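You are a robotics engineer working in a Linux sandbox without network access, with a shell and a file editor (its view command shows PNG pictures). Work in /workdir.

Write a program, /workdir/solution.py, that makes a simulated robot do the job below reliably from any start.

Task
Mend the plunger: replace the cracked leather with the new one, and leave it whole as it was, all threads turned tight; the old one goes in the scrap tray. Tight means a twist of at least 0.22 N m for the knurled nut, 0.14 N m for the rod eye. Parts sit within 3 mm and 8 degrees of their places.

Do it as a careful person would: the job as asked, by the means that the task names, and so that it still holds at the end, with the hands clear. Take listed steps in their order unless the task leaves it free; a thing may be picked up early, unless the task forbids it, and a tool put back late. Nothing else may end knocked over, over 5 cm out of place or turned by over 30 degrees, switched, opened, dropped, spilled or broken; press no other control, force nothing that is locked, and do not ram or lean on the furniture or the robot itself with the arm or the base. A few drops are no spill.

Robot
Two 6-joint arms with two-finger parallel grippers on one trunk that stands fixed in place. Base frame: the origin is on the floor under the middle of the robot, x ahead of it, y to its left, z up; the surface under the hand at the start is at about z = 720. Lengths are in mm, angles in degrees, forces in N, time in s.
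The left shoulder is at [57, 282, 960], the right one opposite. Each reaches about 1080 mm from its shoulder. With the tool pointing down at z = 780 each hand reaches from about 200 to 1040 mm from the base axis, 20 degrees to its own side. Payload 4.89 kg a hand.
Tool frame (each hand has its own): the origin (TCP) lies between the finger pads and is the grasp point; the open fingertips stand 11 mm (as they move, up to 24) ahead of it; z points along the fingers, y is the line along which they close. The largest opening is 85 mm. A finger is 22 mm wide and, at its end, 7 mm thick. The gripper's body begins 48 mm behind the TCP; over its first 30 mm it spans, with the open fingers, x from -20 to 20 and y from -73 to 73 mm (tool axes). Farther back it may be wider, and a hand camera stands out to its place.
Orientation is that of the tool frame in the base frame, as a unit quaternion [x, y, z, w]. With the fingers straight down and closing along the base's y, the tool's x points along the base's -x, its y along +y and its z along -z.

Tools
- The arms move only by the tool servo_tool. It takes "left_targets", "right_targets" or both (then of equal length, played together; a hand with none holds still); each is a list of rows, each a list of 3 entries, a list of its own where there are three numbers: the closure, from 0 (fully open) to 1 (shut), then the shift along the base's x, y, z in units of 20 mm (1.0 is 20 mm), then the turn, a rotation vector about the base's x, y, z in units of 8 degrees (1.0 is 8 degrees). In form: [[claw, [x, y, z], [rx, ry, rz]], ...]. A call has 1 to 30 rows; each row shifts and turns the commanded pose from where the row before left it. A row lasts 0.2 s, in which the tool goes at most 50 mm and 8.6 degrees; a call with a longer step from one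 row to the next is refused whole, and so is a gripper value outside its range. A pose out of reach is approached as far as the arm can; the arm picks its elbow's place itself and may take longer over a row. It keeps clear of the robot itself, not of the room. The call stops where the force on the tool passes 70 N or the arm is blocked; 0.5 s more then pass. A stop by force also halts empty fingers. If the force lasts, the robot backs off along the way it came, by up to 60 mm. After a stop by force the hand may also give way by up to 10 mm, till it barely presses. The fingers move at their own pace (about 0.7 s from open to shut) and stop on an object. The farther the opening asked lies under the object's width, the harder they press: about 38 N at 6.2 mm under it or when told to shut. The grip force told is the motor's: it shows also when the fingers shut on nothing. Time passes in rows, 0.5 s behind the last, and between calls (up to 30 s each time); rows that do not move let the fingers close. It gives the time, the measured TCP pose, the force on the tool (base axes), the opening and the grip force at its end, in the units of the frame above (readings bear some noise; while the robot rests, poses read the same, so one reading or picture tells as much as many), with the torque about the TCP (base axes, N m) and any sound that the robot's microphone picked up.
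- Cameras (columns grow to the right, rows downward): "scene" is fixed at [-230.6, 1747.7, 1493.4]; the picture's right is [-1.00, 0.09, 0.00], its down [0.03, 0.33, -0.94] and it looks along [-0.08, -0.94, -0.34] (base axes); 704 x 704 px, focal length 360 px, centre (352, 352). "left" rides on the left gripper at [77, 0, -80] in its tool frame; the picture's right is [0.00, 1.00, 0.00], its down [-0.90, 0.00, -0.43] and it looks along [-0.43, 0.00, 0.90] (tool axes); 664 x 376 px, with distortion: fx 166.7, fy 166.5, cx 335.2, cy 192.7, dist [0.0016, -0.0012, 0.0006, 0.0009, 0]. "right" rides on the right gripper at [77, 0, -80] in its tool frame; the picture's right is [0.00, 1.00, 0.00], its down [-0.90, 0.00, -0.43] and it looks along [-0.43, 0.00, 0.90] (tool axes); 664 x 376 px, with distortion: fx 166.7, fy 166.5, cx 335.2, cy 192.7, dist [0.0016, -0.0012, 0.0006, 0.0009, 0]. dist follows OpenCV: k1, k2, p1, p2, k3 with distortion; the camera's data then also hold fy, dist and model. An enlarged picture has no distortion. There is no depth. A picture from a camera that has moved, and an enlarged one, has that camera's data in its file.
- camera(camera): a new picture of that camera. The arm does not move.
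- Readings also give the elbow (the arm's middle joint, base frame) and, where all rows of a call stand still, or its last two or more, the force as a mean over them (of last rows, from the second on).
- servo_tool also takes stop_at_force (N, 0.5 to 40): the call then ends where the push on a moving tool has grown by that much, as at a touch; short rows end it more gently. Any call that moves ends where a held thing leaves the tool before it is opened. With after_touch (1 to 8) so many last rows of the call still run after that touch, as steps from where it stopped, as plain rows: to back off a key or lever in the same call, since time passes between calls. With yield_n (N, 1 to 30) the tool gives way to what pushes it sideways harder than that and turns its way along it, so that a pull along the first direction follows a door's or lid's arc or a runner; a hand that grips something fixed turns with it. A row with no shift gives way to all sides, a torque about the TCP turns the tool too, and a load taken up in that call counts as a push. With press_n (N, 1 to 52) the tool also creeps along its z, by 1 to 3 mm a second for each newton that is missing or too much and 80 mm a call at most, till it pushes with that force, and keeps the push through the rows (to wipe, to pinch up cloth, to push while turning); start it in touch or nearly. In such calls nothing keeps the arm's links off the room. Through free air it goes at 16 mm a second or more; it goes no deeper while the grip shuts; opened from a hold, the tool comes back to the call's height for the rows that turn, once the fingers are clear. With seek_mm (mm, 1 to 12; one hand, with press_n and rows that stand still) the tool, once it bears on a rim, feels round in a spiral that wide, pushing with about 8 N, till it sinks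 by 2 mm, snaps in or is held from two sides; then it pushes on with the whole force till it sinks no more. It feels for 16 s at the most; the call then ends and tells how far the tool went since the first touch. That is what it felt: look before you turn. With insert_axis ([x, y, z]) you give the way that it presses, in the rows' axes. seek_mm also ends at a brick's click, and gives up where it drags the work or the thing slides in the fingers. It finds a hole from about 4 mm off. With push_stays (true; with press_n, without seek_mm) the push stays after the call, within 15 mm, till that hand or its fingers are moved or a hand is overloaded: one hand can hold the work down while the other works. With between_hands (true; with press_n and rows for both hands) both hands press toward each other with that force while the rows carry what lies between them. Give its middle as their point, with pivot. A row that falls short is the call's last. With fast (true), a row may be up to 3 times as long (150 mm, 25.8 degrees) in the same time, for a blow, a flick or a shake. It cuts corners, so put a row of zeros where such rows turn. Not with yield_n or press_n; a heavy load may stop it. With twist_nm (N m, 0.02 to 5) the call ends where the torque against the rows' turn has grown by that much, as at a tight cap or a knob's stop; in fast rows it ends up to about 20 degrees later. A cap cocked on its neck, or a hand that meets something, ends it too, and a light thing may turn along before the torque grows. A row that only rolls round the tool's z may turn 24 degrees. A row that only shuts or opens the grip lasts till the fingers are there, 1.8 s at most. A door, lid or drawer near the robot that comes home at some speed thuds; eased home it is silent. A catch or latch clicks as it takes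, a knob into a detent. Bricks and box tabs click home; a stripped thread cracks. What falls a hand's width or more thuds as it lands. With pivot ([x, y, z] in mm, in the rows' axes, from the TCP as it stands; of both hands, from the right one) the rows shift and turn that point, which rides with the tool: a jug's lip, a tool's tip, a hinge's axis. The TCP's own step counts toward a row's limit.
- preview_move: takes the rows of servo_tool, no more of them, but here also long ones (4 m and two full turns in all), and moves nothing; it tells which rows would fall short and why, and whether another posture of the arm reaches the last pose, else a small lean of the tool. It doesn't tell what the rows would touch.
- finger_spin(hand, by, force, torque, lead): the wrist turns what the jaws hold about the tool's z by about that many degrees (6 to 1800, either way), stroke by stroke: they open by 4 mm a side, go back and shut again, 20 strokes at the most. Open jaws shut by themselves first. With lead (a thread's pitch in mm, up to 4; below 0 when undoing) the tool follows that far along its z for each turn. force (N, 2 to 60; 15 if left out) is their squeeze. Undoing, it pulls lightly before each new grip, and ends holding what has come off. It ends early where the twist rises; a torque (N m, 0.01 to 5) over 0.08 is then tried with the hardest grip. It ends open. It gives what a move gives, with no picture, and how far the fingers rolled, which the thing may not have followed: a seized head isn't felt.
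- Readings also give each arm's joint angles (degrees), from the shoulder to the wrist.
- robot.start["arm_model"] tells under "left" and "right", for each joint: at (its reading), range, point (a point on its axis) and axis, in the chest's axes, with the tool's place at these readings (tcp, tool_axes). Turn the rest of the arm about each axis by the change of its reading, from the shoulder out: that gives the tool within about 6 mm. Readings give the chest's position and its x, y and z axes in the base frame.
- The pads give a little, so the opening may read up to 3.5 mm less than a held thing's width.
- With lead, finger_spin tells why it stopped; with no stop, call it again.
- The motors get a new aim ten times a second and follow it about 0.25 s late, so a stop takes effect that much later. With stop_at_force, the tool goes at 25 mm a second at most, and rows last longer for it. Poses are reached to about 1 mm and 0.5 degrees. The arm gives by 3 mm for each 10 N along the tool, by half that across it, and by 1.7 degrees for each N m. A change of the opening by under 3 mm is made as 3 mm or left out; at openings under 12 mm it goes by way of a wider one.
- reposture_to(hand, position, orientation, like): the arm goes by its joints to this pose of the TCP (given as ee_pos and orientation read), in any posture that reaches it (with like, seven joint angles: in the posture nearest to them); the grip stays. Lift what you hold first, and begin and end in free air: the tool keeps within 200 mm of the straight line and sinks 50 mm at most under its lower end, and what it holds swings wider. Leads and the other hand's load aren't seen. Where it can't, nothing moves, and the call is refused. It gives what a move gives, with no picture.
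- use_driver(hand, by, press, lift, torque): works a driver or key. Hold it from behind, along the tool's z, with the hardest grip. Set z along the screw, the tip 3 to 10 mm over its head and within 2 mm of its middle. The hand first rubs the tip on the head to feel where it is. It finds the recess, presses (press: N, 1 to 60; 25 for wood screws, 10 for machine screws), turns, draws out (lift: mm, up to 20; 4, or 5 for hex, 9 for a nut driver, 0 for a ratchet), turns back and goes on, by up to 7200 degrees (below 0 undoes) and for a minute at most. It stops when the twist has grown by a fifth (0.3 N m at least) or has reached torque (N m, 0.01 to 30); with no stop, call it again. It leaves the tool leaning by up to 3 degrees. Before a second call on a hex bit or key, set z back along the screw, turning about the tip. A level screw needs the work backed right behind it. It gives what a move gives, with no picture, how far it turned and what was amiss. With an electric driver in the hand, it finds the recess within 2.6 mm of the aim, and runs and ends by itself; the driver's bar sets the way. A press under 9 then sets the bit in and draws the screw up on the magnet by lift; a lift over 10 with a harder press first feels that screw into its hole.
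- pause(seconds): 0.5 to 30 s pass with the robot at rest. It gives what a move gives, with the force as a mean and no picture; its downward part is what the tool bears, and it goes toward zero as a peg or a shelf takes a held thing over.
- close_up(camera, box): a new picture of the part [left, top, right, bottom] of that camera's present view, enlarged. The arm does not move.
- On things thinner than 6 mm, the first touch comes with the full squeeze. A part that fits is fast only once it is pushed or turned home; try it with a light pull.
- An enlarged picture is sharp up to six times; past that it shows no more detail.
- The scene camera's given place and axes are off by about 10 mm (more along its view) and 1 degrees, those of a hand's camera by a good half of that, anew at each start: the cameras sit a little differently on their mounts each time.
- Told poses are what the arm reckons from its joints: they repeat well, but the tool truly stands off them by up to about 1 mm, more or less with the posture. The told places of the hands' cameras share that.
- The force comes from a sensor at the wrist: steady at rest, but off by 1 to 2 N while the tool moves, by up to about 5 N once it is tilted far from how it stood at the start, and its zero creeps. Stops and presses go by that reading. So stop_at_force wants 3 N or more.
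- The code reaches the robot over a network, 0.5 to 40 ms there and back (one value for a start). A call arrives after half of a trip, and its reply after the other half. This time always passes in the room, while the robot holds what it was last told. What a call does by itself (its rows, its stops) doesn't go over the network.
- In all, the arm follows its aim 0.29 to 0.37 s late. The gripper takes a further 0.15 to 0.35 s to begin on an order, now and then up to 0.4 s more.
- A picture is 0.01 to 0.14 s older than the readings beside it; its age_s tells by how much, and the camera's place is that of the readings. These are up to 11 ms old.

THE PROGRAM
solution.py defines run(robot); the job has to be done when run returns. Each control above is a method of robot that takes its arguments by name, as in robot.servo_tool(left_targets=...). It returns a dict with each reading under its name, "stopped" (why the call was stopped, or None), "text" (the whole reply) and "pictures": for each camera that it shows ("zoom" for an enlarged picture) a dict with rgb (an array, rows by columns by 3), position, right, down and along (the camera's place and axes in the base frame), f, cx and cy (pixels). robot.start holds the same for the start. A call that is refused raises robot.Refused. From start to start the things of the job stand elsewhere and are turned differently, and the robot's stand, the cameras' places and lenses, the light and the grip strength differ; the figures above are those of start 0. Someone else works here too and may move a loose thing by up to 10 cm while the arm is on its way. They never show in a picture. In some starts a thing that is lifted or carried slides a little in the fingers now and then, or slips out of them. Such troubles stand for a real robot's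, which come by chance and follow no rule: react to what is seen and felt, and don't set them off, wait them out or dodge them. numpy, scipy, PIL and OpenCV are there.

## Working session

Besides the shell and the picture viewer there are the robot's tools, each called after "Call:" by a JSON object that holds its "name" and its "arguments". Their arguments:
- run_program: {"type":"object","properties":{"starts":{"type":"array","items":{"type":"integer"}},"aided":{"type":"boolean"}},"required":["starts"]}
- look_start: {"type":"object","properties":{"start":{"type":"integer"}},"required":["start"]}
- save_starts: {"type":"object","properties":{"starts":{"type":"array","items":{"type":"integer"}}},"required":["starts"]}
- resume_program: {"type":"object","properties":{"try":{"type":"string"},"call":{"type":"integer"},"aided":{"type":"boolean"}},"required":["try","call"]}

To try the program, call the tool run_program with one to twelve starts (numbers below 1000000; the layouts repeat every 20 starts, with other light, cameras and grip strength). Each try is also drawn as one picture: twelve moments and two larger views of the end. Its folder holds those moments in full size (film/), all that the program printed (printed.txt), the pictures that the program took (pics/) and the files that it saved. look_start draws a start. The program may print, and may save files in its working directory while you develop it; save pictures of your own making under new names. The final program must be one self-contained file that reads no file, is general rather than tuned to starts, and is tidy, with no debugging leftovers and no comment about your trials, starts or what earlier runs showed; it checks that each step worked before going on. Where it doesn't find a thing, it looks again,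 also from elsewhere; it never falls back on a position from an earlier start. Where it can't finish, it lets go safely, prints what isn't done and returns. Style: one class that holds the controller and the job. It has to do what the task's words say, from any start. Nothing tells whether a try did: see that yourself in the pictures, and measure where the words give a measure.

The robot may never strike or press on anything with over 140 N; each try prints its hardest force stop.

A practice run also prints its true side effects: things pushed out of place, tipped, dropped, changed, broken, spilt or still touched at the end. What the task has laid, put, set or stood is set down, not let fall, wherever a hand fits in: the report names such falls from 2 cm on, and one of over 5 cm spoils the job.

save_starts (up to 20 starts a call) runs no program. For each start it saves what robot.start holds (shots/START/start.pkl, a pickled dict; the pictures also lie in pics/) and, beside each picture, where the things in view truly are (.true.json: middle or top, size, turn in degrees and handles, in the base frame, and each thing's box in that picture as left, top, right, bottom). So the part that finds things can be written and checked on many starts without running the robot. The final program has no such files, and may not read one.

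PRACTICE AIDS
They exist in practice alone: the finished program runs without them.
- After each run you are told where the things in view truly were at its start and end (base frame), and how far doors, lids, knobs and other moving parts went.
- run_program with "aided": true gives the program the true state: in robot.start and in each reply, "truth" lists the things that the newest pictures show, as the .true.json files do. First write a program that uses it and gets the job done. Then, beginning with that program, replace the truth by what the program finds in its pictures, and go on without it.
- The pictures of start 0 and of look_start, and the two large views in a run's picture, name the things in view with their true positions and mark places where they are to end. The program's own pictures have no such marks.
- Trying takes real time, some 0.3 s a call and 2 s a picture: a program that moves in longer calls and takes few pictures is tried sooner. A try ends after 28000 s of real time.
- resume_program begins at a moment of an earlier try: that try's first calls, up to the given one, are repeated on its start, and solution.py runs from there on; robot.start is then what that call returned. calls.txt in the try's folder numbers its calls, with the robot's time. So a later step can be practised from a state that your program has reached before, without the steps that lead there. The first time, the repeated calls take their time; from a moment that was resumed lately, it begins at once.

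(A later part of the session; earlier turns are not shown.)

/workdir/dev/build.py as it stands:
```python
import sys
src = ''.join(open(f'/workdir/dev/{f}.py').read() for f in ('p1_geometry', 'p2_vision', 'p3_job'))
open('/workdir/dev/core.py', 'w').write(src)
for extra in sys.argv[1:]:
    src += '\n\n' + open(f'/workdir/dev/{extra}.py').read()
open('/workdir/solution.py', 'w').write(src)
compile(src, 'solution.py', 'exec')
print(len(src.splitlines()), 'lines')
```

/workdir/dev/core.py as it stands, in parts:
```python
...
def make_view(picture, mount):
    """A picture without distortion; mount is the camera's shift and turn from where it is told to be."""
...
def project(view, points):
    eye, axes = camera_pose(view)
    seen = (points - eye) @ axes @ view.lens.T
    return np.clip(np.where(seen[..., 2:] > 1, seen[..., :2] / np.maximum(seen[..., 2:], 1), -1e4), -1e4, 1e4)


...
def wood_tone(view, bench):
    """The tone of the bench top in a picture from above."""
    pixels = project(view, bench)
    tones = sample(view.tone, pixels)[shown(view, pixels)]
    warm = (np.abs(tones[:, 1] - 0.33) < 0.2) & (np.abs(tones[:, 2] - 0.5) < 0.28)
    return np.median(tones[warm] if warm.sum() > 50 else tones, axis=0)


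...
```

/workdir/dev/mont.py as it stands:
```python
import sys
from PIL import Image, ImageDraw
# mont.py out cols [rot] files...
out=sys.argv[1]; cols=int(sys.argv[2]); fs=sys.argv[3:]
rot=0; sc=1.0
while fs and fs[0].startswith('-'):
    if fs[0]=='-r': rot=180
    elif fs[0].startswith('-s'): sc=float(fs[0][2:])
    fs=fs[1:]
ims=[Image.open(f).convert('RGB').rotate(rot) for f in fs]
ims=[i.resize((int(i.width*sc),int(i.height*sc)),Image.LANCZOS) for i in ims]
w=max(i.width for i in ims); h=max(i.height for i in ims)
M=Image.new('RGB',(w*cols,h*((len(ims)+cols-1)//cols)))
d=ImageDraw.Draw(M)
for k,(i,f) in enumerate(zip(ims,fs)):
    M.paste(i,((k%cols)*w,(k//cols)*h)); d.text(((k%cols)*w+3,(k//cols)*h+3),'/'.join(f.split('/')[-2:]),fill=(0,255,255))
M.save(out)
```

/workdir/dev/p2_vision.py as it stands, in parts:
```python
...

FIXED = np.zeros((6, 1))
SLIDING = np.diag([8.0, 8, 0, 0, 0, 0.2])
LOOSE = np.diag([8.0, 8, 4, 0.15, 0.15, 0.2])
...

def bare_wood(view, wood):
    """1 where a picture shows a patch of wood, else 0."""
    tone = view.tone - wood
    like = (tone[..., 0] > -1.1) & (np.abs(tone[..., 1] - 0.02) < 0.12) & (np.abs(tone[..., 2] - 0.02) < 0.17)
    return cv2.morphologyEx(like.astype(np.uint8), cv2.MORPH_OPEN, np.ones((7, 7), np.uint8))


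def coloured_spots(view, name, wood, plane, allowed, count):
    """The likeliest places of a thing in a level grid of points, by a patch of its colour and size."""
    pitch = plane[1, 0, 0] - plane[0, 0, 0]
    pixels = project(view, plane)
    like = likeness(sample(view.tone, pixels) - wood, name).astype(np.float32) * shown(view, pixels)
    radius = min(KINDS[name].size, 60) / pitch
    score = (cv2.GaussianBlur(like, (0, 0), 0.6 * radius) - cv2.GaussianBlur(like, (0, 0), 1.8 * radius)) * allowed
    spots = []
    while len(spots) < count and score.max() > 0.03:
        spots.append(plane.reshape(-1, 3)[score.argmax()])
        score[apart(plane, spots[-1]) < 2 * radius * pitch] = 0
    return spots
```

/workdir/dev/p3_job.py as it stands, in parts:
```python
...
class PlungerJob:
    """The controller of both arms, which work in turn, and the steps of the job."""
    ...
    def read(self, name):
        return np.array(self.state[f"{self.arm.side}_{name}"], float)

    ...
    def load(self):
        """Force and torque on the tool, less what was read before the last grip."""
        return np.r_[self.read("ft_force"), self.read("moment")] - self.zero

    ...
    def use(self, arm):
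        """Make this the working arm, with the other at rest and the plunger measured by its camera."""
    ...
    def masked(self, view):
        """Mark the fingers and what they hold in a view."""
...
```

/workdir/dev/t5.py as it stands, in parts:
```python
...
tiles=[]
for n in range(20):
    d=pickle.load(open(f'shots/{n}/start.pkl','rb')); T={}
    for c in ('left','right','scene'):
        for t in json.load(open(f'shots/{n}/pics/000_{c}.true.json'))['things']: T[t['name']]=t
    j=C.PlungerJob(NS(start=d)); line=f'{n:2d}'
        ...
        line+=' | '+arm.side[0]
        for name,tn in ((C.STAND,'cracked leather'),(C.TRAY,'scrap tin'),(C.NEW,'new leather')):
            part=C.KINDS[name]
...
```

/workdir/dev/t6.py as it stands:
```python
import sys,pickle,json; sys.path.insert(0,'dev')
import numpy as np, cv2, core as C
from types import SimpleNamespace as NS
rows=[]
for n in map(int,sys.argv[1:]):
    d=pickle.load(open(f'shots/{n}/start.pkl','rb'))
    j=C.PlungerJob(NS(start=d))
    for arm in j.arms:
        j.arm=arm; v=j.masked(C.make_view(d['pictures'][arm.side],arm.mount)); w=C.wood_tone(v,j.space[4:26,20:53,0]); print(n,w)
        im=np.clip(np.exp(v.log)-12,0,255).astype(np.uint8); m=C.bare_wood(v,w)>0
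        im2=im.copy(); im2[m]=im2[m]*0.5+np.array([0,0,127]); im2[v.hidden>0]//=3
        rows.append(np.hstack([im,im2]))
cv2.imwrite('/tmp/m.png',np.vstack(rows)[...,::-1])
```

View /tmp/m.png

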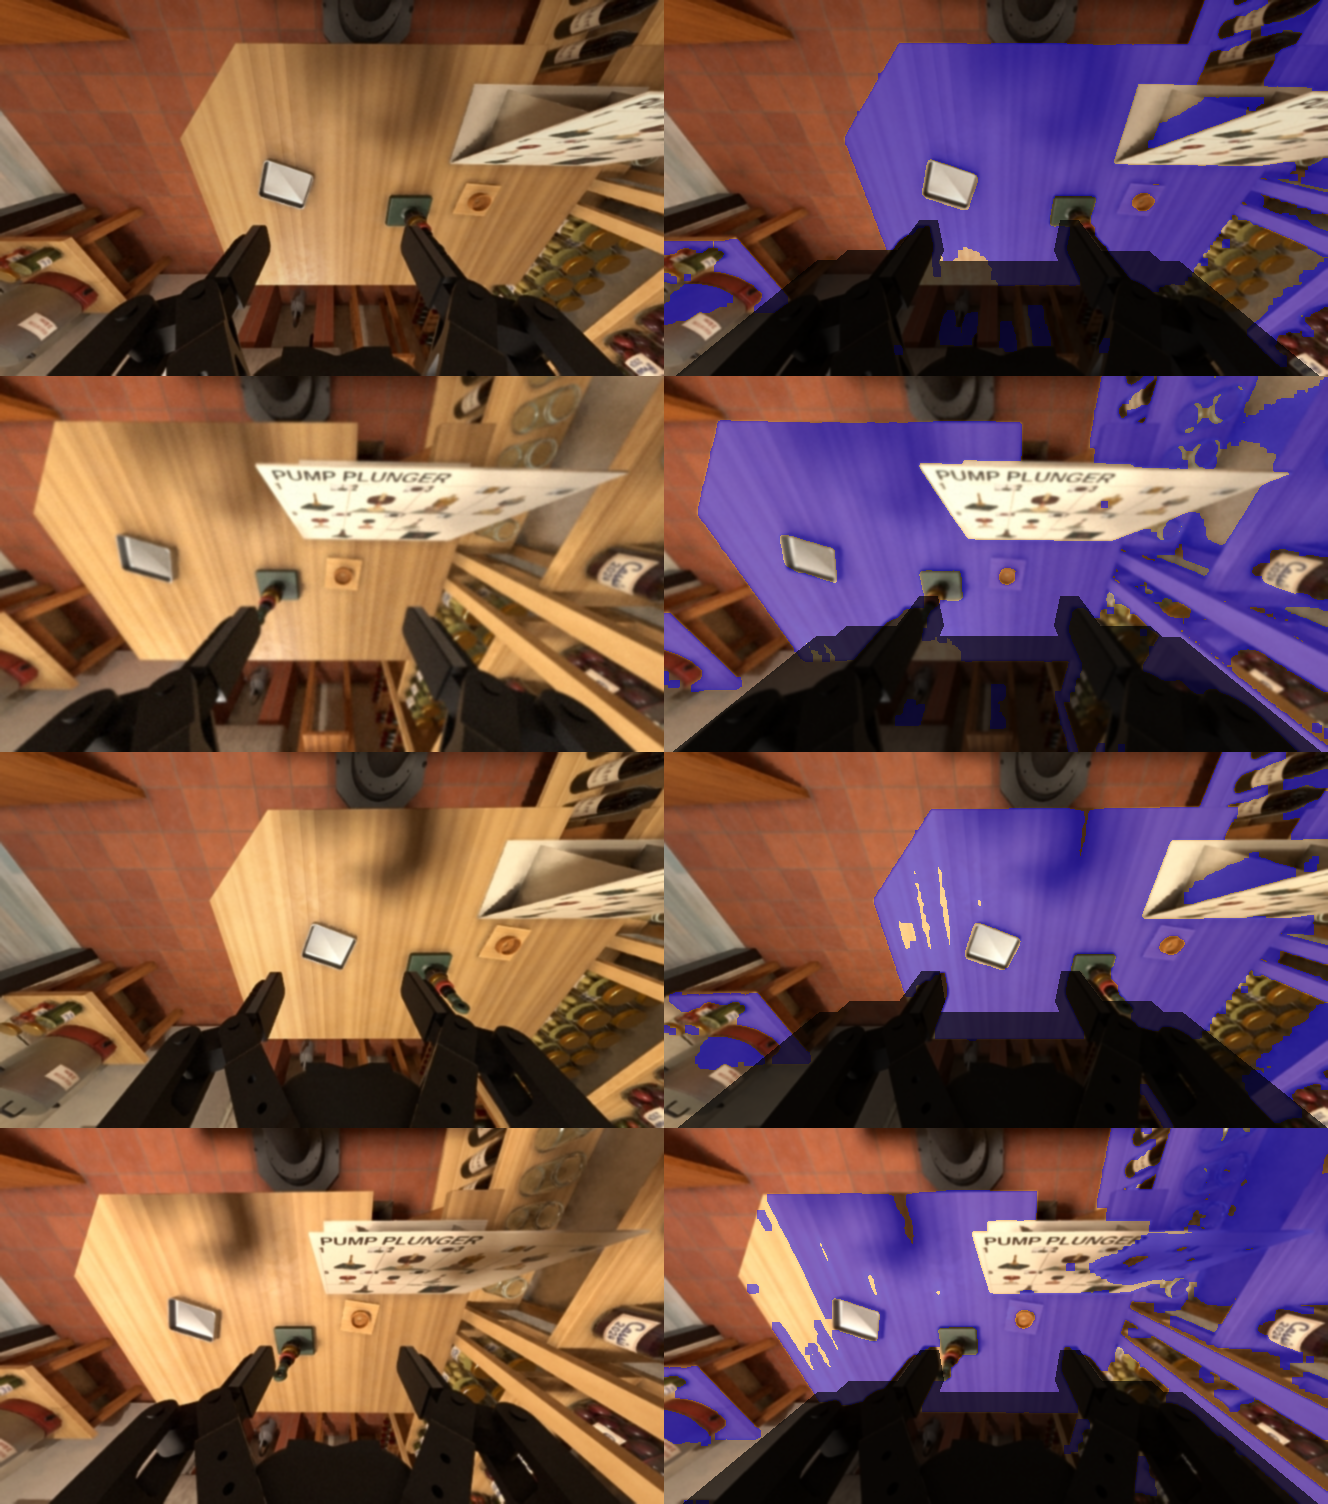

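Call:
{"name": "save_starts", "arguments": {"starts": [23,43,63,83,103,123,34,54,74,94,114,134,25,47,68,89,110,131,152,178]}}

```text
shots/23: start.pkl, pics/000_scene.true.json, pics/000_right.true.json, pics/000_left.true.json
shots/43: start.pkl, pics/000_scene.true.json, pics/000_right.true.json, pics/000_left.true.json
shots/63: start.pkl, pics/000_scene.true.json, pics/000_right.true.json, pics/000_left.true.json
shots/83: start.pkl, pics/000_scene.true.json, pics/000_right.true.json, pics/000_left.true.json
shots/103: start.pkl, pics/000_scene.true.json, pics/000_right.true.json, pics/000_left.true.json
shots/123: start.pkl, pics/000_scene.true.json, pics/000_right.true.json, pics/000_left.true.json
shots/34: start.pkl, pics/000_scene.true.json, pics/000_right.true.json, pics/000_left.true.json
shots/54: start.pkl, pics/000_scene.true.json, pics/000_right.true.json, pics/000_left.true.json
shots/74: start.pkl, pics/000_scene.true.json, pics/000_right.true.json, pics/000_left.true.json
shots/94: start.pkl, pics/000_scene.true.json, pics/000_right.true.json, pics/000_left.true.json
shots/114: start.pkl, pics/000_scene.true.json, pics/000_right.true.json, pics/000_left.true.json
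shots/134: start.pkl, pics/000_scene.true.json, pics/000_right.true.json, pics/000_left.true.json
shots/25: start.pkl, pics/000_scene.true.json, pics/000_right.true.json, pics/000_left.true.json
shots/47: start.pkl, pics/000_scene.true.json, pics/000_right.true.json, pics/000_left.true.json
shots/68: start.pkl, pics/000_scene.true.json, pics/000_right.true.json, pics/000_left.true.json
shots/89: start.pkl, pics/000_scene.true.json, pics/000_right.true.json, pics/000_left.true.json
shots/110: start.pkl, pics/000_scene.true.json, pics/000_right.true.json, pics/000_left.true.json
shots/131: start.pkl, pics/000_scene.true.json, pics/000_right.true.json, pics/000_left.true.json
shots/152: start.pkl, pics/000_scene.true.json, pics/000_right.true.json, pics/000_left.true.json
shots/178: start.pkl, pics/000_scene.true.json, pics/000_right.true.json, pics/000_left.true.json
```

```bash
cd /workdir && cat > dev/t7.py <<'EOF'
import sys,pickle,json,os; sys.path.insert(0,'dev')
import numpy as np, cv2, core as C
from types import SimpleNamespace as NS
import matplotlib; matplotlib.use('Agg')
EOF
python3 dev/t7.py 2>&1 | tail -1
cat > dev/t7.py <<'EOF'
import sys,pickle,json,os; sys.path.insert(0,'dev')
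import numpy as np, cv2, core as C
from types import SimpleNamespace as NS
H={k:np.zeros((2,200,200)) for k in ('leaf','wood')}
ims=[]
for n in sorted(map(int,os.listdir('shots'))):
    d=pickle.load(open(f'shots/{n}/start.pkl','rb')); T={}
    for c in ('left','right','scene'):
        for t in json.load(open(f'shots/{n}/pics/000_{c}.true.json'))['things']: T[t['name']]=t
    S=np.r_[T['cracked leather']['centre'][:2],720]; L=np.array(T['pump leaflet']['centre']); sg=np.sign(L[0]-S[0])
    print(n,(L-S)[:2],T['pump leaflet']['yaw'],(np.array(T['new leather']['centre'])-S)[:2].round(),end=' | ')
    j=C.PlungerJob(NS(start=d))
    P=np.array([[L[0]+a*96,L[1]+b*208,720] for a in(-1,1) for b in (-1,1)]+[[L[0]+sg*85,L[1]+b*208,985] for b in (-1,1)])
    for arm in j.arms:
        j.arm=arm; v=j.masked(C.make_view(d['pictures'][arm.side],arm.mount)); w=C.wood_tone(v,j.space[4:26,20:53,0])
        m=np.zeros(v.shape,np.uint8); cv2.fillConvexPoly(m,cv2.convexHull(C.project(v,P).astype(np.int32)),1)
        b=np.zeros(v.shape,np.uint8); cv2.fillConvexPoly(b,cv2.convexHull(C.project(v,np.array([[x,S[1]+y,720] for x in (360,S[0]-90) for y in (-400,400)])).astype(np.int32)),1)
        b=(b>0)&(cv2.dilate(m,np.ones((15,15)))==0)&(v.hidden==0); m=(cv2.erode(m,np.ones((13,13)))>0)&(v.hidden==0)
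        t=cv2.GaussianBlur(v.tone,(0,0),2)-w
        for k,mm in (('leaf',m),('wood',b)):
            for c in (1,2): H[k][c-1]+=np.histogram2d(-t[mm][:,0],t[mm][:,c],200,[[-1,1.5],[-.5,.5]])[0]
        if n>20 and n%20 in (3,14) and arm.side=='left': ims.append(np.clip(np.exp(v.log)-12,0,255).astype(np.uint8)[:280:1,200:,::-1])
out=np.hstack([np.dstack([np.log1p(H['wood'][c])*30,np.log1p(H['wood'][c])*15,np.log1p(H['leaf'][c])*30]) for c in (0,1)]).clip(0,255).astype(np.uint8)
out=cv2.resize(out,None,fx=3,fy=3,interpolation=0)
for z in np.arange(-1,1.5,.5): cv2.line(out,(0,int((z+1)*240)),(1200,int((z+1)*240)),(90,90,90)); cv2.putText(out,'%.1f'%-z,(2,int((z+1)*240)+12),0,.4,(255,255,255))
for c in (0,1):
    for z in np.arange(-.4,.5,.1): x=int(c*600+(z+.5)*600); cv2.line(out,(x,0),(x,600),(70,70,70)); cv2.putText(out,'%.1f'%z,(x,590),0,.4,(255,255,255))
cv2.imwrite('/tmp/m.png',out); cv2.imwrite('/tmp/m2.png',np.vstack([np.hstack(ims[i:i+3]) for i in range(0,12,3)]))
EOF
python3 dev/t7.py
```

```text
ModuleNotFoundError: No module named 'matplotlib'Traceback (most recent call last):
  File "/workdir/dev/t7.py", line 10, in <module>
    S=np.r_[T['cracked leather']['centre'][:2],720]; L=np.array(T['pump leaflet']['centre']); sg=np.sign(L[0]-S[0])
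                                                                ~^^^^^^^^^^^^^^^^
KeyError: 'pump leaflet'
```

View /tmp/m.png

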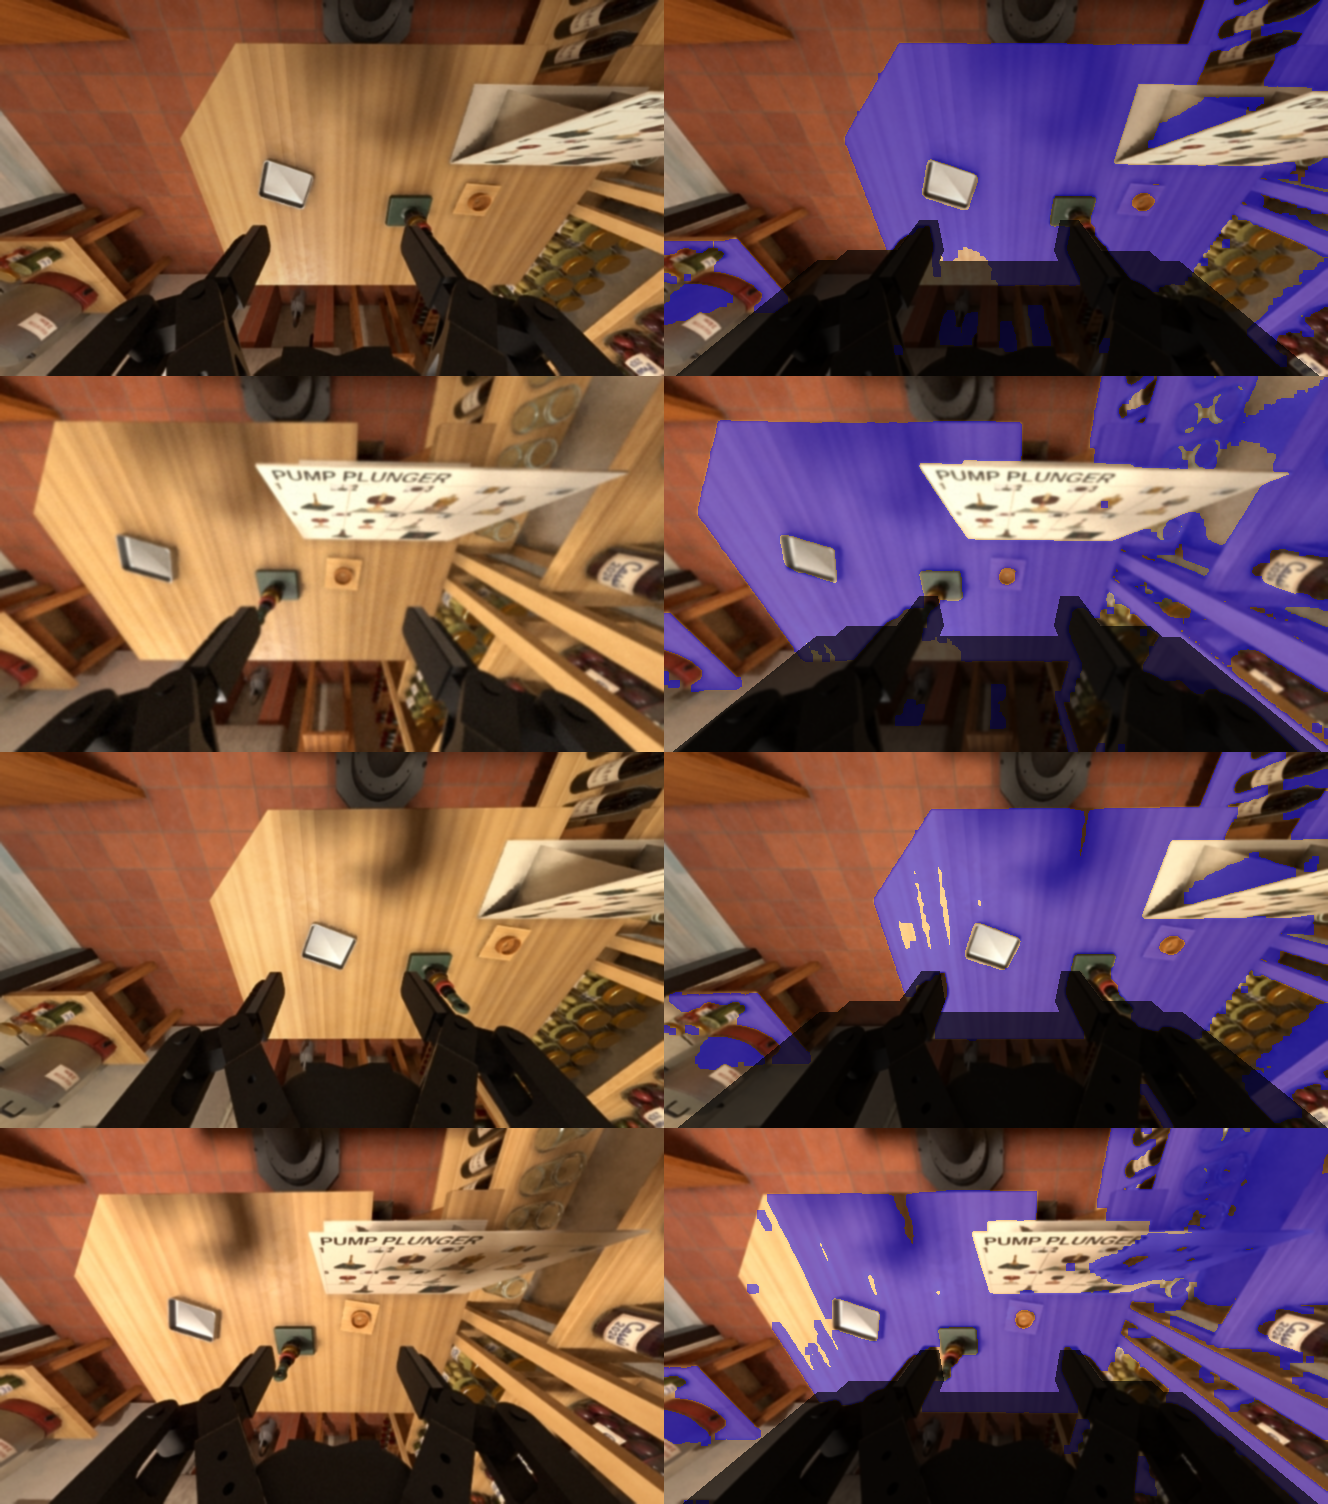

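View /tmp/m2.png

```text
The path /tmp/m2.png does not exist. Please provide a valid path.
```

```bash
cd /workdir && python3 - <<'EOF'
s=open('dev/t7.py').read()
s=s.replace("    S=np.r_[T['cracked","    if 'pump leaflet' not in T: continue\n    S=np.r_[T['cracked")
open('dev/t7.py','w').write(s)
EOF
python3 dev/t7.py
```

```text
2 [ 245. -299.] -93.0 [  41. -223.] | 3 [-247.  304.] 89.0 [-38. 208.] | 9 [ 244. -299.] -87.0 [  35. -231.] | 14 [-260.  320.] 90.0 [-85. 216.] | 19 [ 256. -320.] -92.0 [  29. -234.] | 23 [-247.  304.] 89.0 [-38. 208.] | 34 [-260.  320.] 90.0 [-85. 216.] | 43 [-247.  304.] 89.0 [-38. 208.] | 54 [-260.  320.] 90.0 [-85. 216.] | 63 [-247.  304.] 89.0 [-38. 208.] | 74 [-260.  320.] 90.0 [-85. 216.] | 83 [-247.  304.] 89.0 [-38. 208.] | 94 [-260.  320.] 90.0 [-85. 216.] | 103 [-247.  304.] 89.0 [-38. 208.] | 110 [ 263. -297.] -95.0 [  55. -179.] | 114 [-260.  320.] 90.0 [-85. 216.] | 123 [-247.  304.] 89.0 [-38. 208.] | 134 [-260.  320.] 90.0 [-85. 216.] | 
```

View /tmp/m.png

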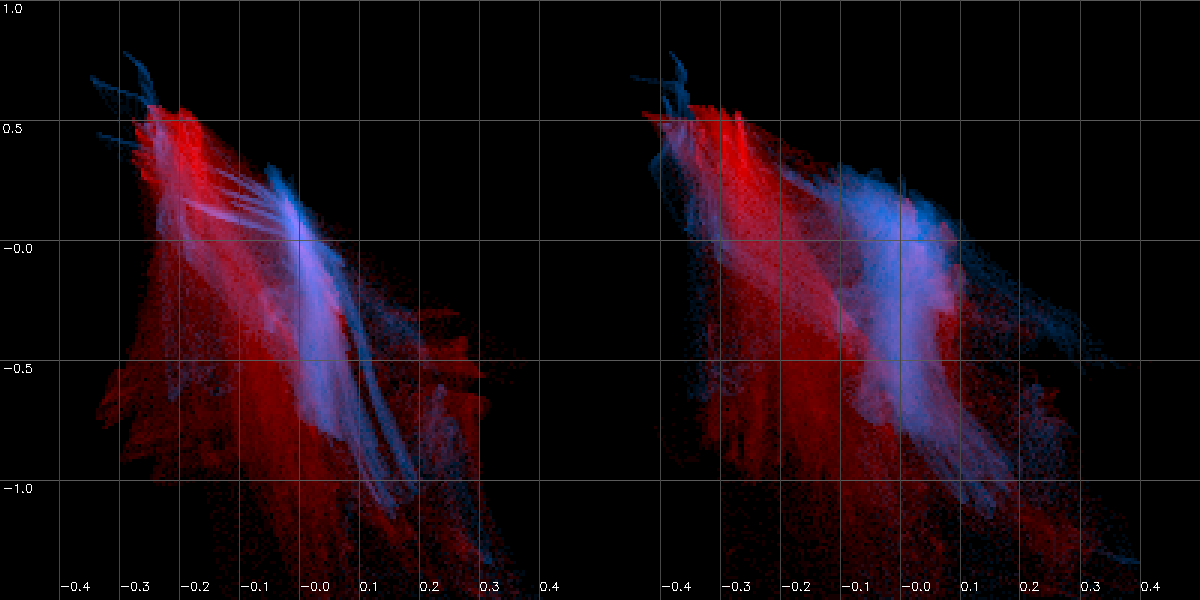

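View /tmp/m2.png

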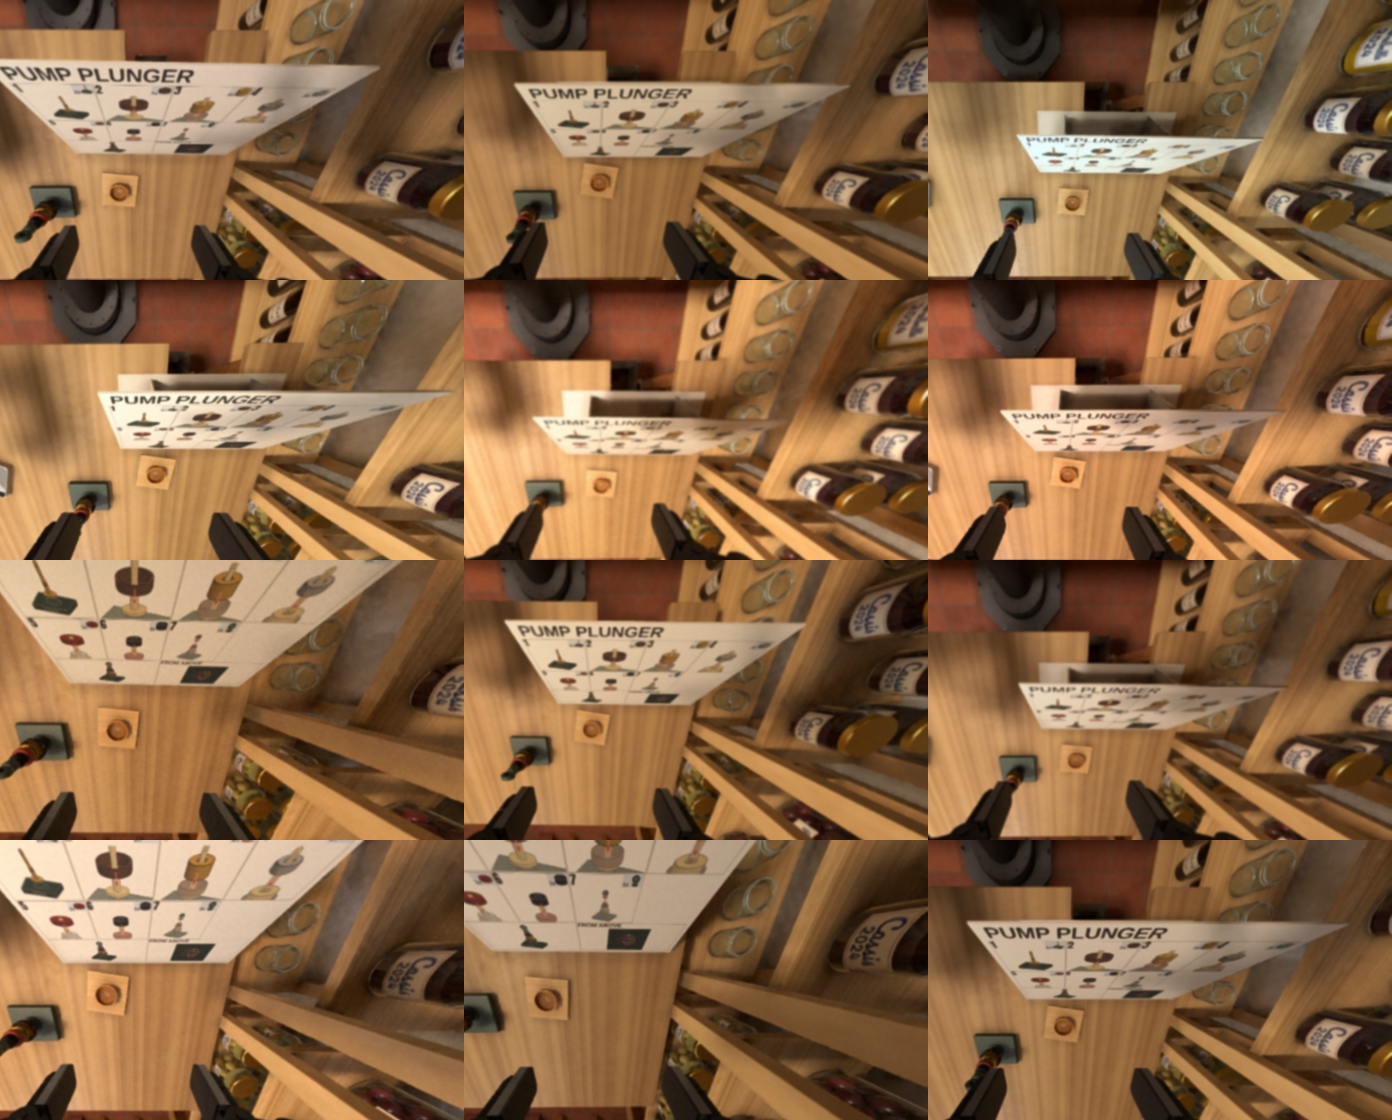

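```bash
cd /workdir && python3 - <<'EOF'
import pickle,json,os,numpy as np
for n in sorted(map(int,os.listdir('shots')),key=lambda n:(n%20,n)):
    d=pickle.load(open(f'shots/{n}/start.pkl','rb')); T={}
    for c in ('left','right','scene'):
        for t in json.load(open(f'shots/{n}/pics/000_{c}.true.json'))['things']: T[t['name']]=t
    f=lambda k:str(np.round(d[k]).astype(int).tolist())
    print(n,T['cracked leather']['centre'][:2],'L',f('left_ee_pos'),f('left_elbow'),'R',f('right_ee_pos'),f('right_elbow'),np.round(d['right_orientation'],2).tolist() if abs(d['right_orientation'][1])<.999 else '')
EOF
python3 dev/mont.py /tmp/m.png 2 shots/6/pics/000_right.png shots/18/pics/000_right.png; python3 dev/mont.py /tmp/m2.png 2 shots/6/pics/000_scene.png shots/14/pics/000_scene.png
```

```text
0 [650.0, -20.0] L [592, 275, 1155] [103, 412, 1383] R [532, -177, 1181] [81, -408, 1384] 
1 [700.0, -70.0] L [545, 134, 1148] [111, 397, 1381] R [488, -276, 1141] [-1, -414, 1381] 
2 [650.0, -120.0] L [541, 147, 1152] [101, 401, 1383] R [623, -438, 1150] [115, -428, 1381] 
3 [750.0, 70.0] L [539, 251, 1136] [57, 413, 1385] R [536, -164, 1114] [89, -406, 1384] 
23 [750.0, 70.0] L [576, 325, 1112] [77, 414, 1385] R [606, -209, 1101] [137, -402, 1378] 
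43 [750.0, 70.0] L [503, 248, 1191] [26, 416, 1384] R [515, -220, 1172] [47, -415, 1385] 
63 [750.0, 70.0] L [494, 266, 1169] [9, 415, 1382] R [525, -197, 1111] [66, -412, 1385] 
83 [750.0, 70.0] L [656, 328, 1094] [158, 420, 1374] R [578, -257, 1160] [93, -411, 1384] 
103 [750.0, 70.0] L [508, 236, 1175] [34, 416, 1384] R [542, -144, 1132] [104, -400, 1382] 
123 [750.0, 70.0] L [675, 413, 1089] [170, 436, 1370] R [632, -244, 1091] [153, -406, 1374] 
4 [700.0, -20.0] L [532, 177, 1104] [81, 408, 1384] R [534, -168, 1179] [88, -406, 1384] 
5 [700.0, -120.0] L [458, 125, 1198] [47, 417, 1385] R [482, -287, 1163] [-10, -413, 1379] 
25 [700.0, -120.0] L [467, 85, 1174] [74, 406, 1385] R [552, -326, 1177] [54, -412, 1385] 
6 [650.0, 30.0] L [492, 269, 1113] [6, 415, 1382] R [541, -144, 1097] [105, -400, 1382] 
7 [700.0, -170.0] L [550, 112, 1127] [125, 391, 1379] R [481, -380, 1095] [-25, -393, 1376] 
47 [700.0, -170.0] L [544, 135, 1154] [109, 398, 1382] R [477, -295, 1105] [-17, -411, 1378] 
8 [700.0, -70.0] L [517, 215, 1120] [51, 414, 1385] R [519, -211, 1150] [53, -414, 1385] 
68 [700.0, -70.0] L [521, 206, 1175] [59, 413, 1385] R [491, -272, 1177] [5, -415, 1381] 
9 [650.0, -120.0] L [467, 81, 1153] [75, 405, 1385] R [625, -365, 1132] [120, -421, 1381] 
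89 [650.0, -120.0] L [533, 172, 1134] [83, 407, 1384] R [463, -315, 1180] [-34, -406, 1374] 
10 [650.0, -70.0] L [516, 222, 1124] [46, 415, 1385] R [499, -254, 1107] [19, -416, 1383] 
110 [650.0, -70.0] L [583, 195, 1117] [119, 403, 1381] R [633, -371, 1102] [129, -423, 1379] 
11 [650.0, -70.0] L [542, 143, 1111] [105, 400, 1382] R [579, -234, 1094] [105, -409, 1383] 
131 [650.0, -70.0] L [606, 247, 1127] [124, 408, 1380] R [520, -209, 1147] [55, -414, 1385] 
12 [650.0, -70.0] L [524, 200, 1182] [64, 412, 1385] R [522, -204, 1190] [62, -413, 1385] 
152 [650.0, -70.0] L [537, 161, 1139] [91, 405, 1384] R [587, -353, 1173] [84, -416, 1384] 
13 [650.0, -20.0] L [506, 240, 1179] [31, 416, 1384] R [574, -235, 1152] [97, -409, 1383] 
14 [750.0, 70.0] L [518, 215, 1139] [50, 414, 1385] R [514, -223, 1104] [45, -415, 1385] 
34 [750.0, 70.0] L [545, 288, 1144] [53, 413, 1385] R [540, -153, 1150] [97, -403, 1383] 
54 [750.0, 70.0] L [511, 231, 1134] [37, 416, 1384] R [587, -220, 1122] [115, -406, 1381] 
74 [750.0, 70.0] L [489, 275, 1165] [1, 414, 1381] R [528, -189, 1160] [71, -411, 1385] 
94 [750.0, 70.0] L [582, 312, 1189] [87, 414, 1384] R [544, -135, 1093] [112, -397, 1381] 
114 [750.0, 70.0] L [646, 363, 1100] [142, 424, 1377] R [539, -154, 1130] [97, -403, 1383] 
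134 [750.0, 70.0] L [541, 290, 1125] [48, 413, 1385] R [531, -179, 1158] [78, -409, 1385] 
15 [700.0, -20.0] L [529, 186, 1139] [73, 410, 1385] R [603, -238, 1134] [124, -407, 1380] 
16 [650.0, -70.0] L [527, 192, 1159] [69, 411, 1385] R [523, -298, 1092] [31, -412, 1384] 
17 [650.0, -20.0] L [578, 234, 1156] [101, 409, 1383] R [526, -194, 1167] [68, -411, 1385] 
18 [700.0, 30.0] L [596, 377, 1101] [92, 418, 1384] R [534, -173, 1166] [84, -407, 1384] 
178 [700.0, 30.0] L [482, 286, 1162] [-10, 413, 1379] R [538, -157, 1100] [95, -404, 1383] 
19 [650.0, -120.0] L [545, 130, 1144] [112, 397, 1381] R [591, -408, 1121] [84, -418, 1384] 
```

View /tmp/m.png

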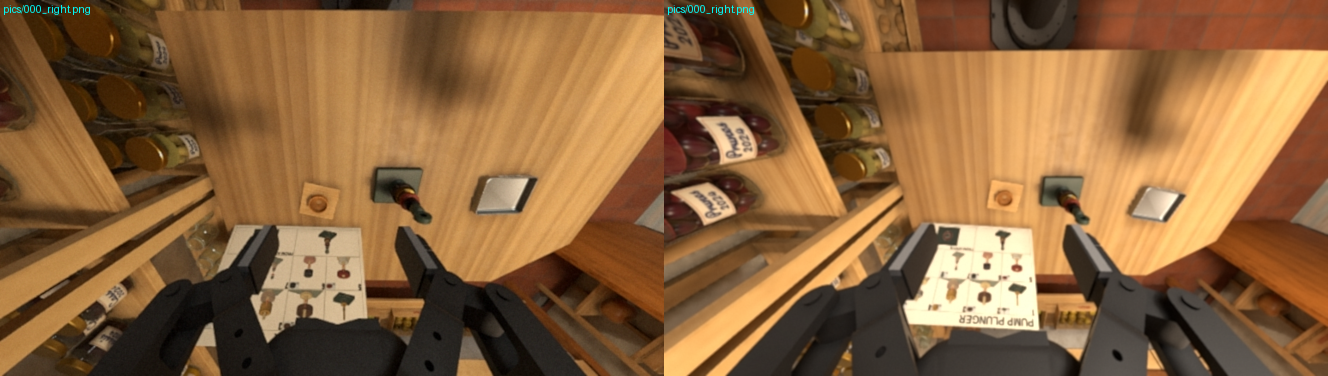

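View /tmp/m2.png

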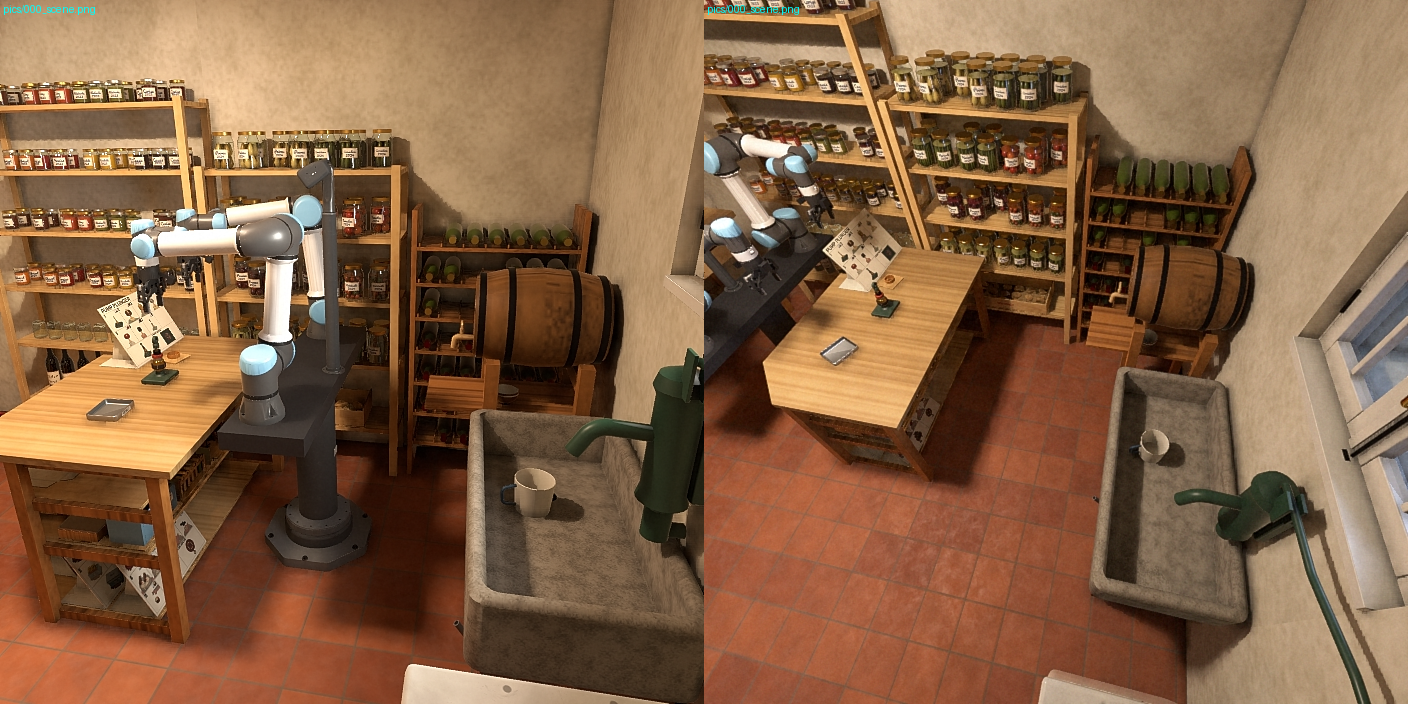

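```bash
cd /workdir && python3 - <<'EOF'
s=open('dev/p2_vision.py').read()
old=s[s.index('def bare_wood'):s.index('def coloured_spots')]
new='''def bare_wood(view, wood):
    """1 where a picture shows a patch of wood, else 0. Paper in the shade has its hue, but is darker."""
    tone = cv2.blur(view.tone, (5, 5)) - wood
    like = np.all(np.abs(tone - [0, 0, 0.02]) < [0.8, 0.14, 0.19], axis=2) & (tone @ [1, 3, 1.5] > -0.42)
    return cv2.morphologyEx(like.astype(np.uint8), cv2.MORPH_OPEN, np.ones((9, 9), np.uint8))


'''
s=s.replace(old,new).replace("FIXED = np.zeros((6, 1))\n","")
open('dev/p2_vision.py','w').write(s)
s=open('dev/t5.py').read()
s=s.replace("for n in range(20):","for n in [0,2,5,6,18,178,110,152,3,23,43,63,83,103,123,14,34,54,74,114]:")
open('dev/t5.py','w').write(s)
EOF
python3 dev/build.py; python3 dev/t5.py
```

```text
1213 lines
 0 | r 30,281,320   7,664,514    8,363,359    | l 27,507,141   525,38,675   27,458,178  
 2 | r 26,435,325   16,488,624   3,428,993    | l 32,468,256   21,511,639   3,415,248   
 5 | r 20,310,289   13,487,632   5,478,845    | l 11,295,315   13,912,653   29,930,503  
 6 | r 24,274,314   7,640,507    5,888,886    | l 27,487,200   662,22,894   8,511,197   
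18 | r 29,422,333   17,688,500   4,877,379    | l 25,486,227   498,25,643   16,136,436  
178 | r 20,340,273   17,656,500   16,865,871   | l 36,460,247   17,638,890   2,544,405   
110 | r 505,377,298  7,507,604    11,372,551   | l 39,492,274   479,620,23   5,363,329   
152 | r 40,469,346   23,522,669   16,958,867   | l 31,494,274   5,670,541    8,224,235   
 3 | r 31,324,452   10,868,749   14,343,436   | l 18,418,292   33,498,606   4,982,900   
23 | r 22,479,192   793,545,671  19,324,186   | l 25,386,690   2,459,877    4,972,962   
43 | r 29,181,401   7,910,777    10,344,440   | l 20,372,441   14,527,747   10,359,448  
63 | r 39,459,317   14,547,880   6,340,432    | l 30,271,380   7,514,619    4,428,439   
83 | r 31,490,491   849,9,729    6,326,189    | l 22,419,311   9,890,467    7,950,888   
103 | r 34,493,303   10,816,698   4,339,328    | l 27,376,673   2,523,634    7,380,936   
123 | r 22,205,313   740,546,10   22,322,346   | l 18,401,319   25,872,531   4,898,382   
14 | r 42,509,337   18,521,817   13,304,417   | l 30,311,330   12,512,625   11,415,344  
34 | r 24,494,315   7,811,691    18,306,412   | l 26,343,690   2,473,577    6,973,877   
54 | r 20,506,190   6,761,523    22,214,373   | l 25,329,682   2,502,968    14,352,429  
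74 | r 29,457,300   823,523,19   11,305,412   | l 31,320,296   12,489,597   11,427,368  
114 | r 22,496,528   7,829,703    24,296,406   | l 27,325,316   3,840,521    3,1007,944  
```

View /tmp/m.png

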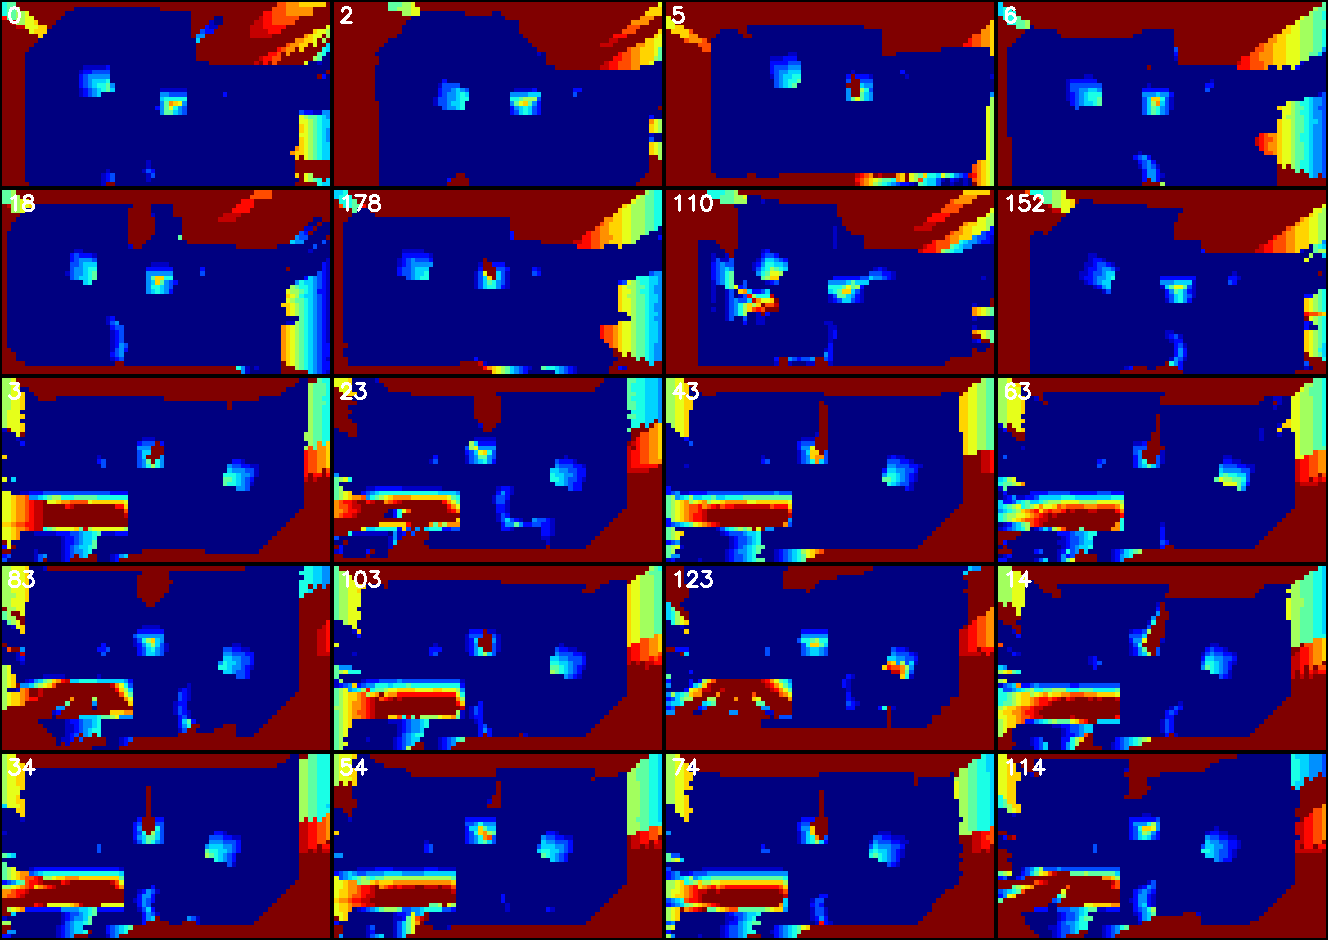

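```bash
cd /workdir && python3 dev/t6.py 110
```

```text
110 [5.261594   0.26192862 0.41130456]
110 [5.005947   0.27867544 0.4453085 ]
```

View /tmp/m.png

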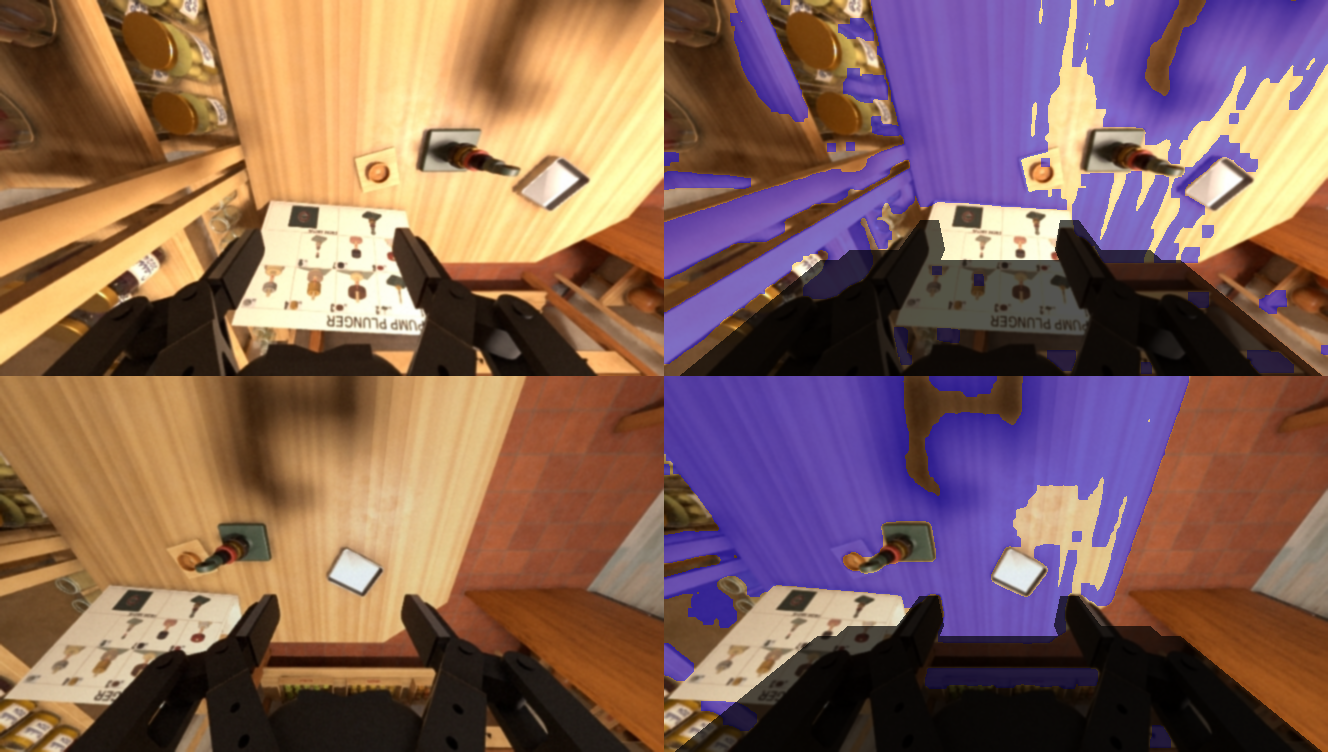

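```bash
cd /workdir && ls runs; for r in runs/00[2-4]*; do echo $r; ls $r | head -30 | tr '\n' ' '; echo; ls $r/pics | wc -l; done 2>/dev/null | head -40
```

```text
002_start0
003_start0
004_start0
005_start0
006_start0
007_start1
008_start10
008_start14
008_start18
008_start2
008_start3
008_start7
009_start0
009_start1
009_start2
009_start4
runs/002_start0
a_leaf.pkl a_leaf.png a_leaf_zoom.pkl a_leaf_zoom.png a_nl.pkl a_nl.png a_nl_zoom.pkl a_nl_zoom.png a_pl.pkl a_pl.png a_pl_zoom.pkl a_pl_zoom.png a_pl_zoom2.pkl a_pl_zoom2.png a_pl_zoom3.pkl a_pl_zoom3.png calls.txt film film.png pics printed.txt solution.py 
22
runs/003_start0
a_leaf.pkl a_leaf.png a_leaf1.pkl a_leaf1.png a_leaf2.pkl a_leaf2.png a_leaf3.pkl a_leaf3.png a_leaf4.pkl a_leaf4.png b0.pkl b0.png b0z.pkl b0z.png b1z.pkl b1z.png calls.txt film film.png pics printed.txt solution.py 
28
runs/004_start0
c0.pkl c0.png calls.txt film film.png pics printed.txt solution.py 
4
```

```bash
cd /workdir && ls runs/008_start10 runs/008_start10/pics | tr '\n' ' '; python3 dev/mont.py /tmp/m.png 4 -s0.5 $(ls runs/008_start10/pics/*.png | grep -v scene | head -24)
```

```text
runs/008_start10: calls.txt film film.png pics printed.txt right_c0.pkl right_c0.png right_c1.pkl right_c1.png right_c2.pkl right_c2.png right_c3.pkl right_c3.png right_w0.pkl right_w0.png right_w1.pkl right_w1.png solution.py  runs/008_start10/pics: 000_left.json 000_left.png 000_right.json 000_right.png 000_scene.json 000_scene.png 003_right.json 003_right.png 004_zoom.json 004_zoom.png 008_zoom.json 008_zoom.png 009_right.json 009_right.png 011_zoom.json 011_zoom.png 015_zoom.json 015_zoom.png 
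```

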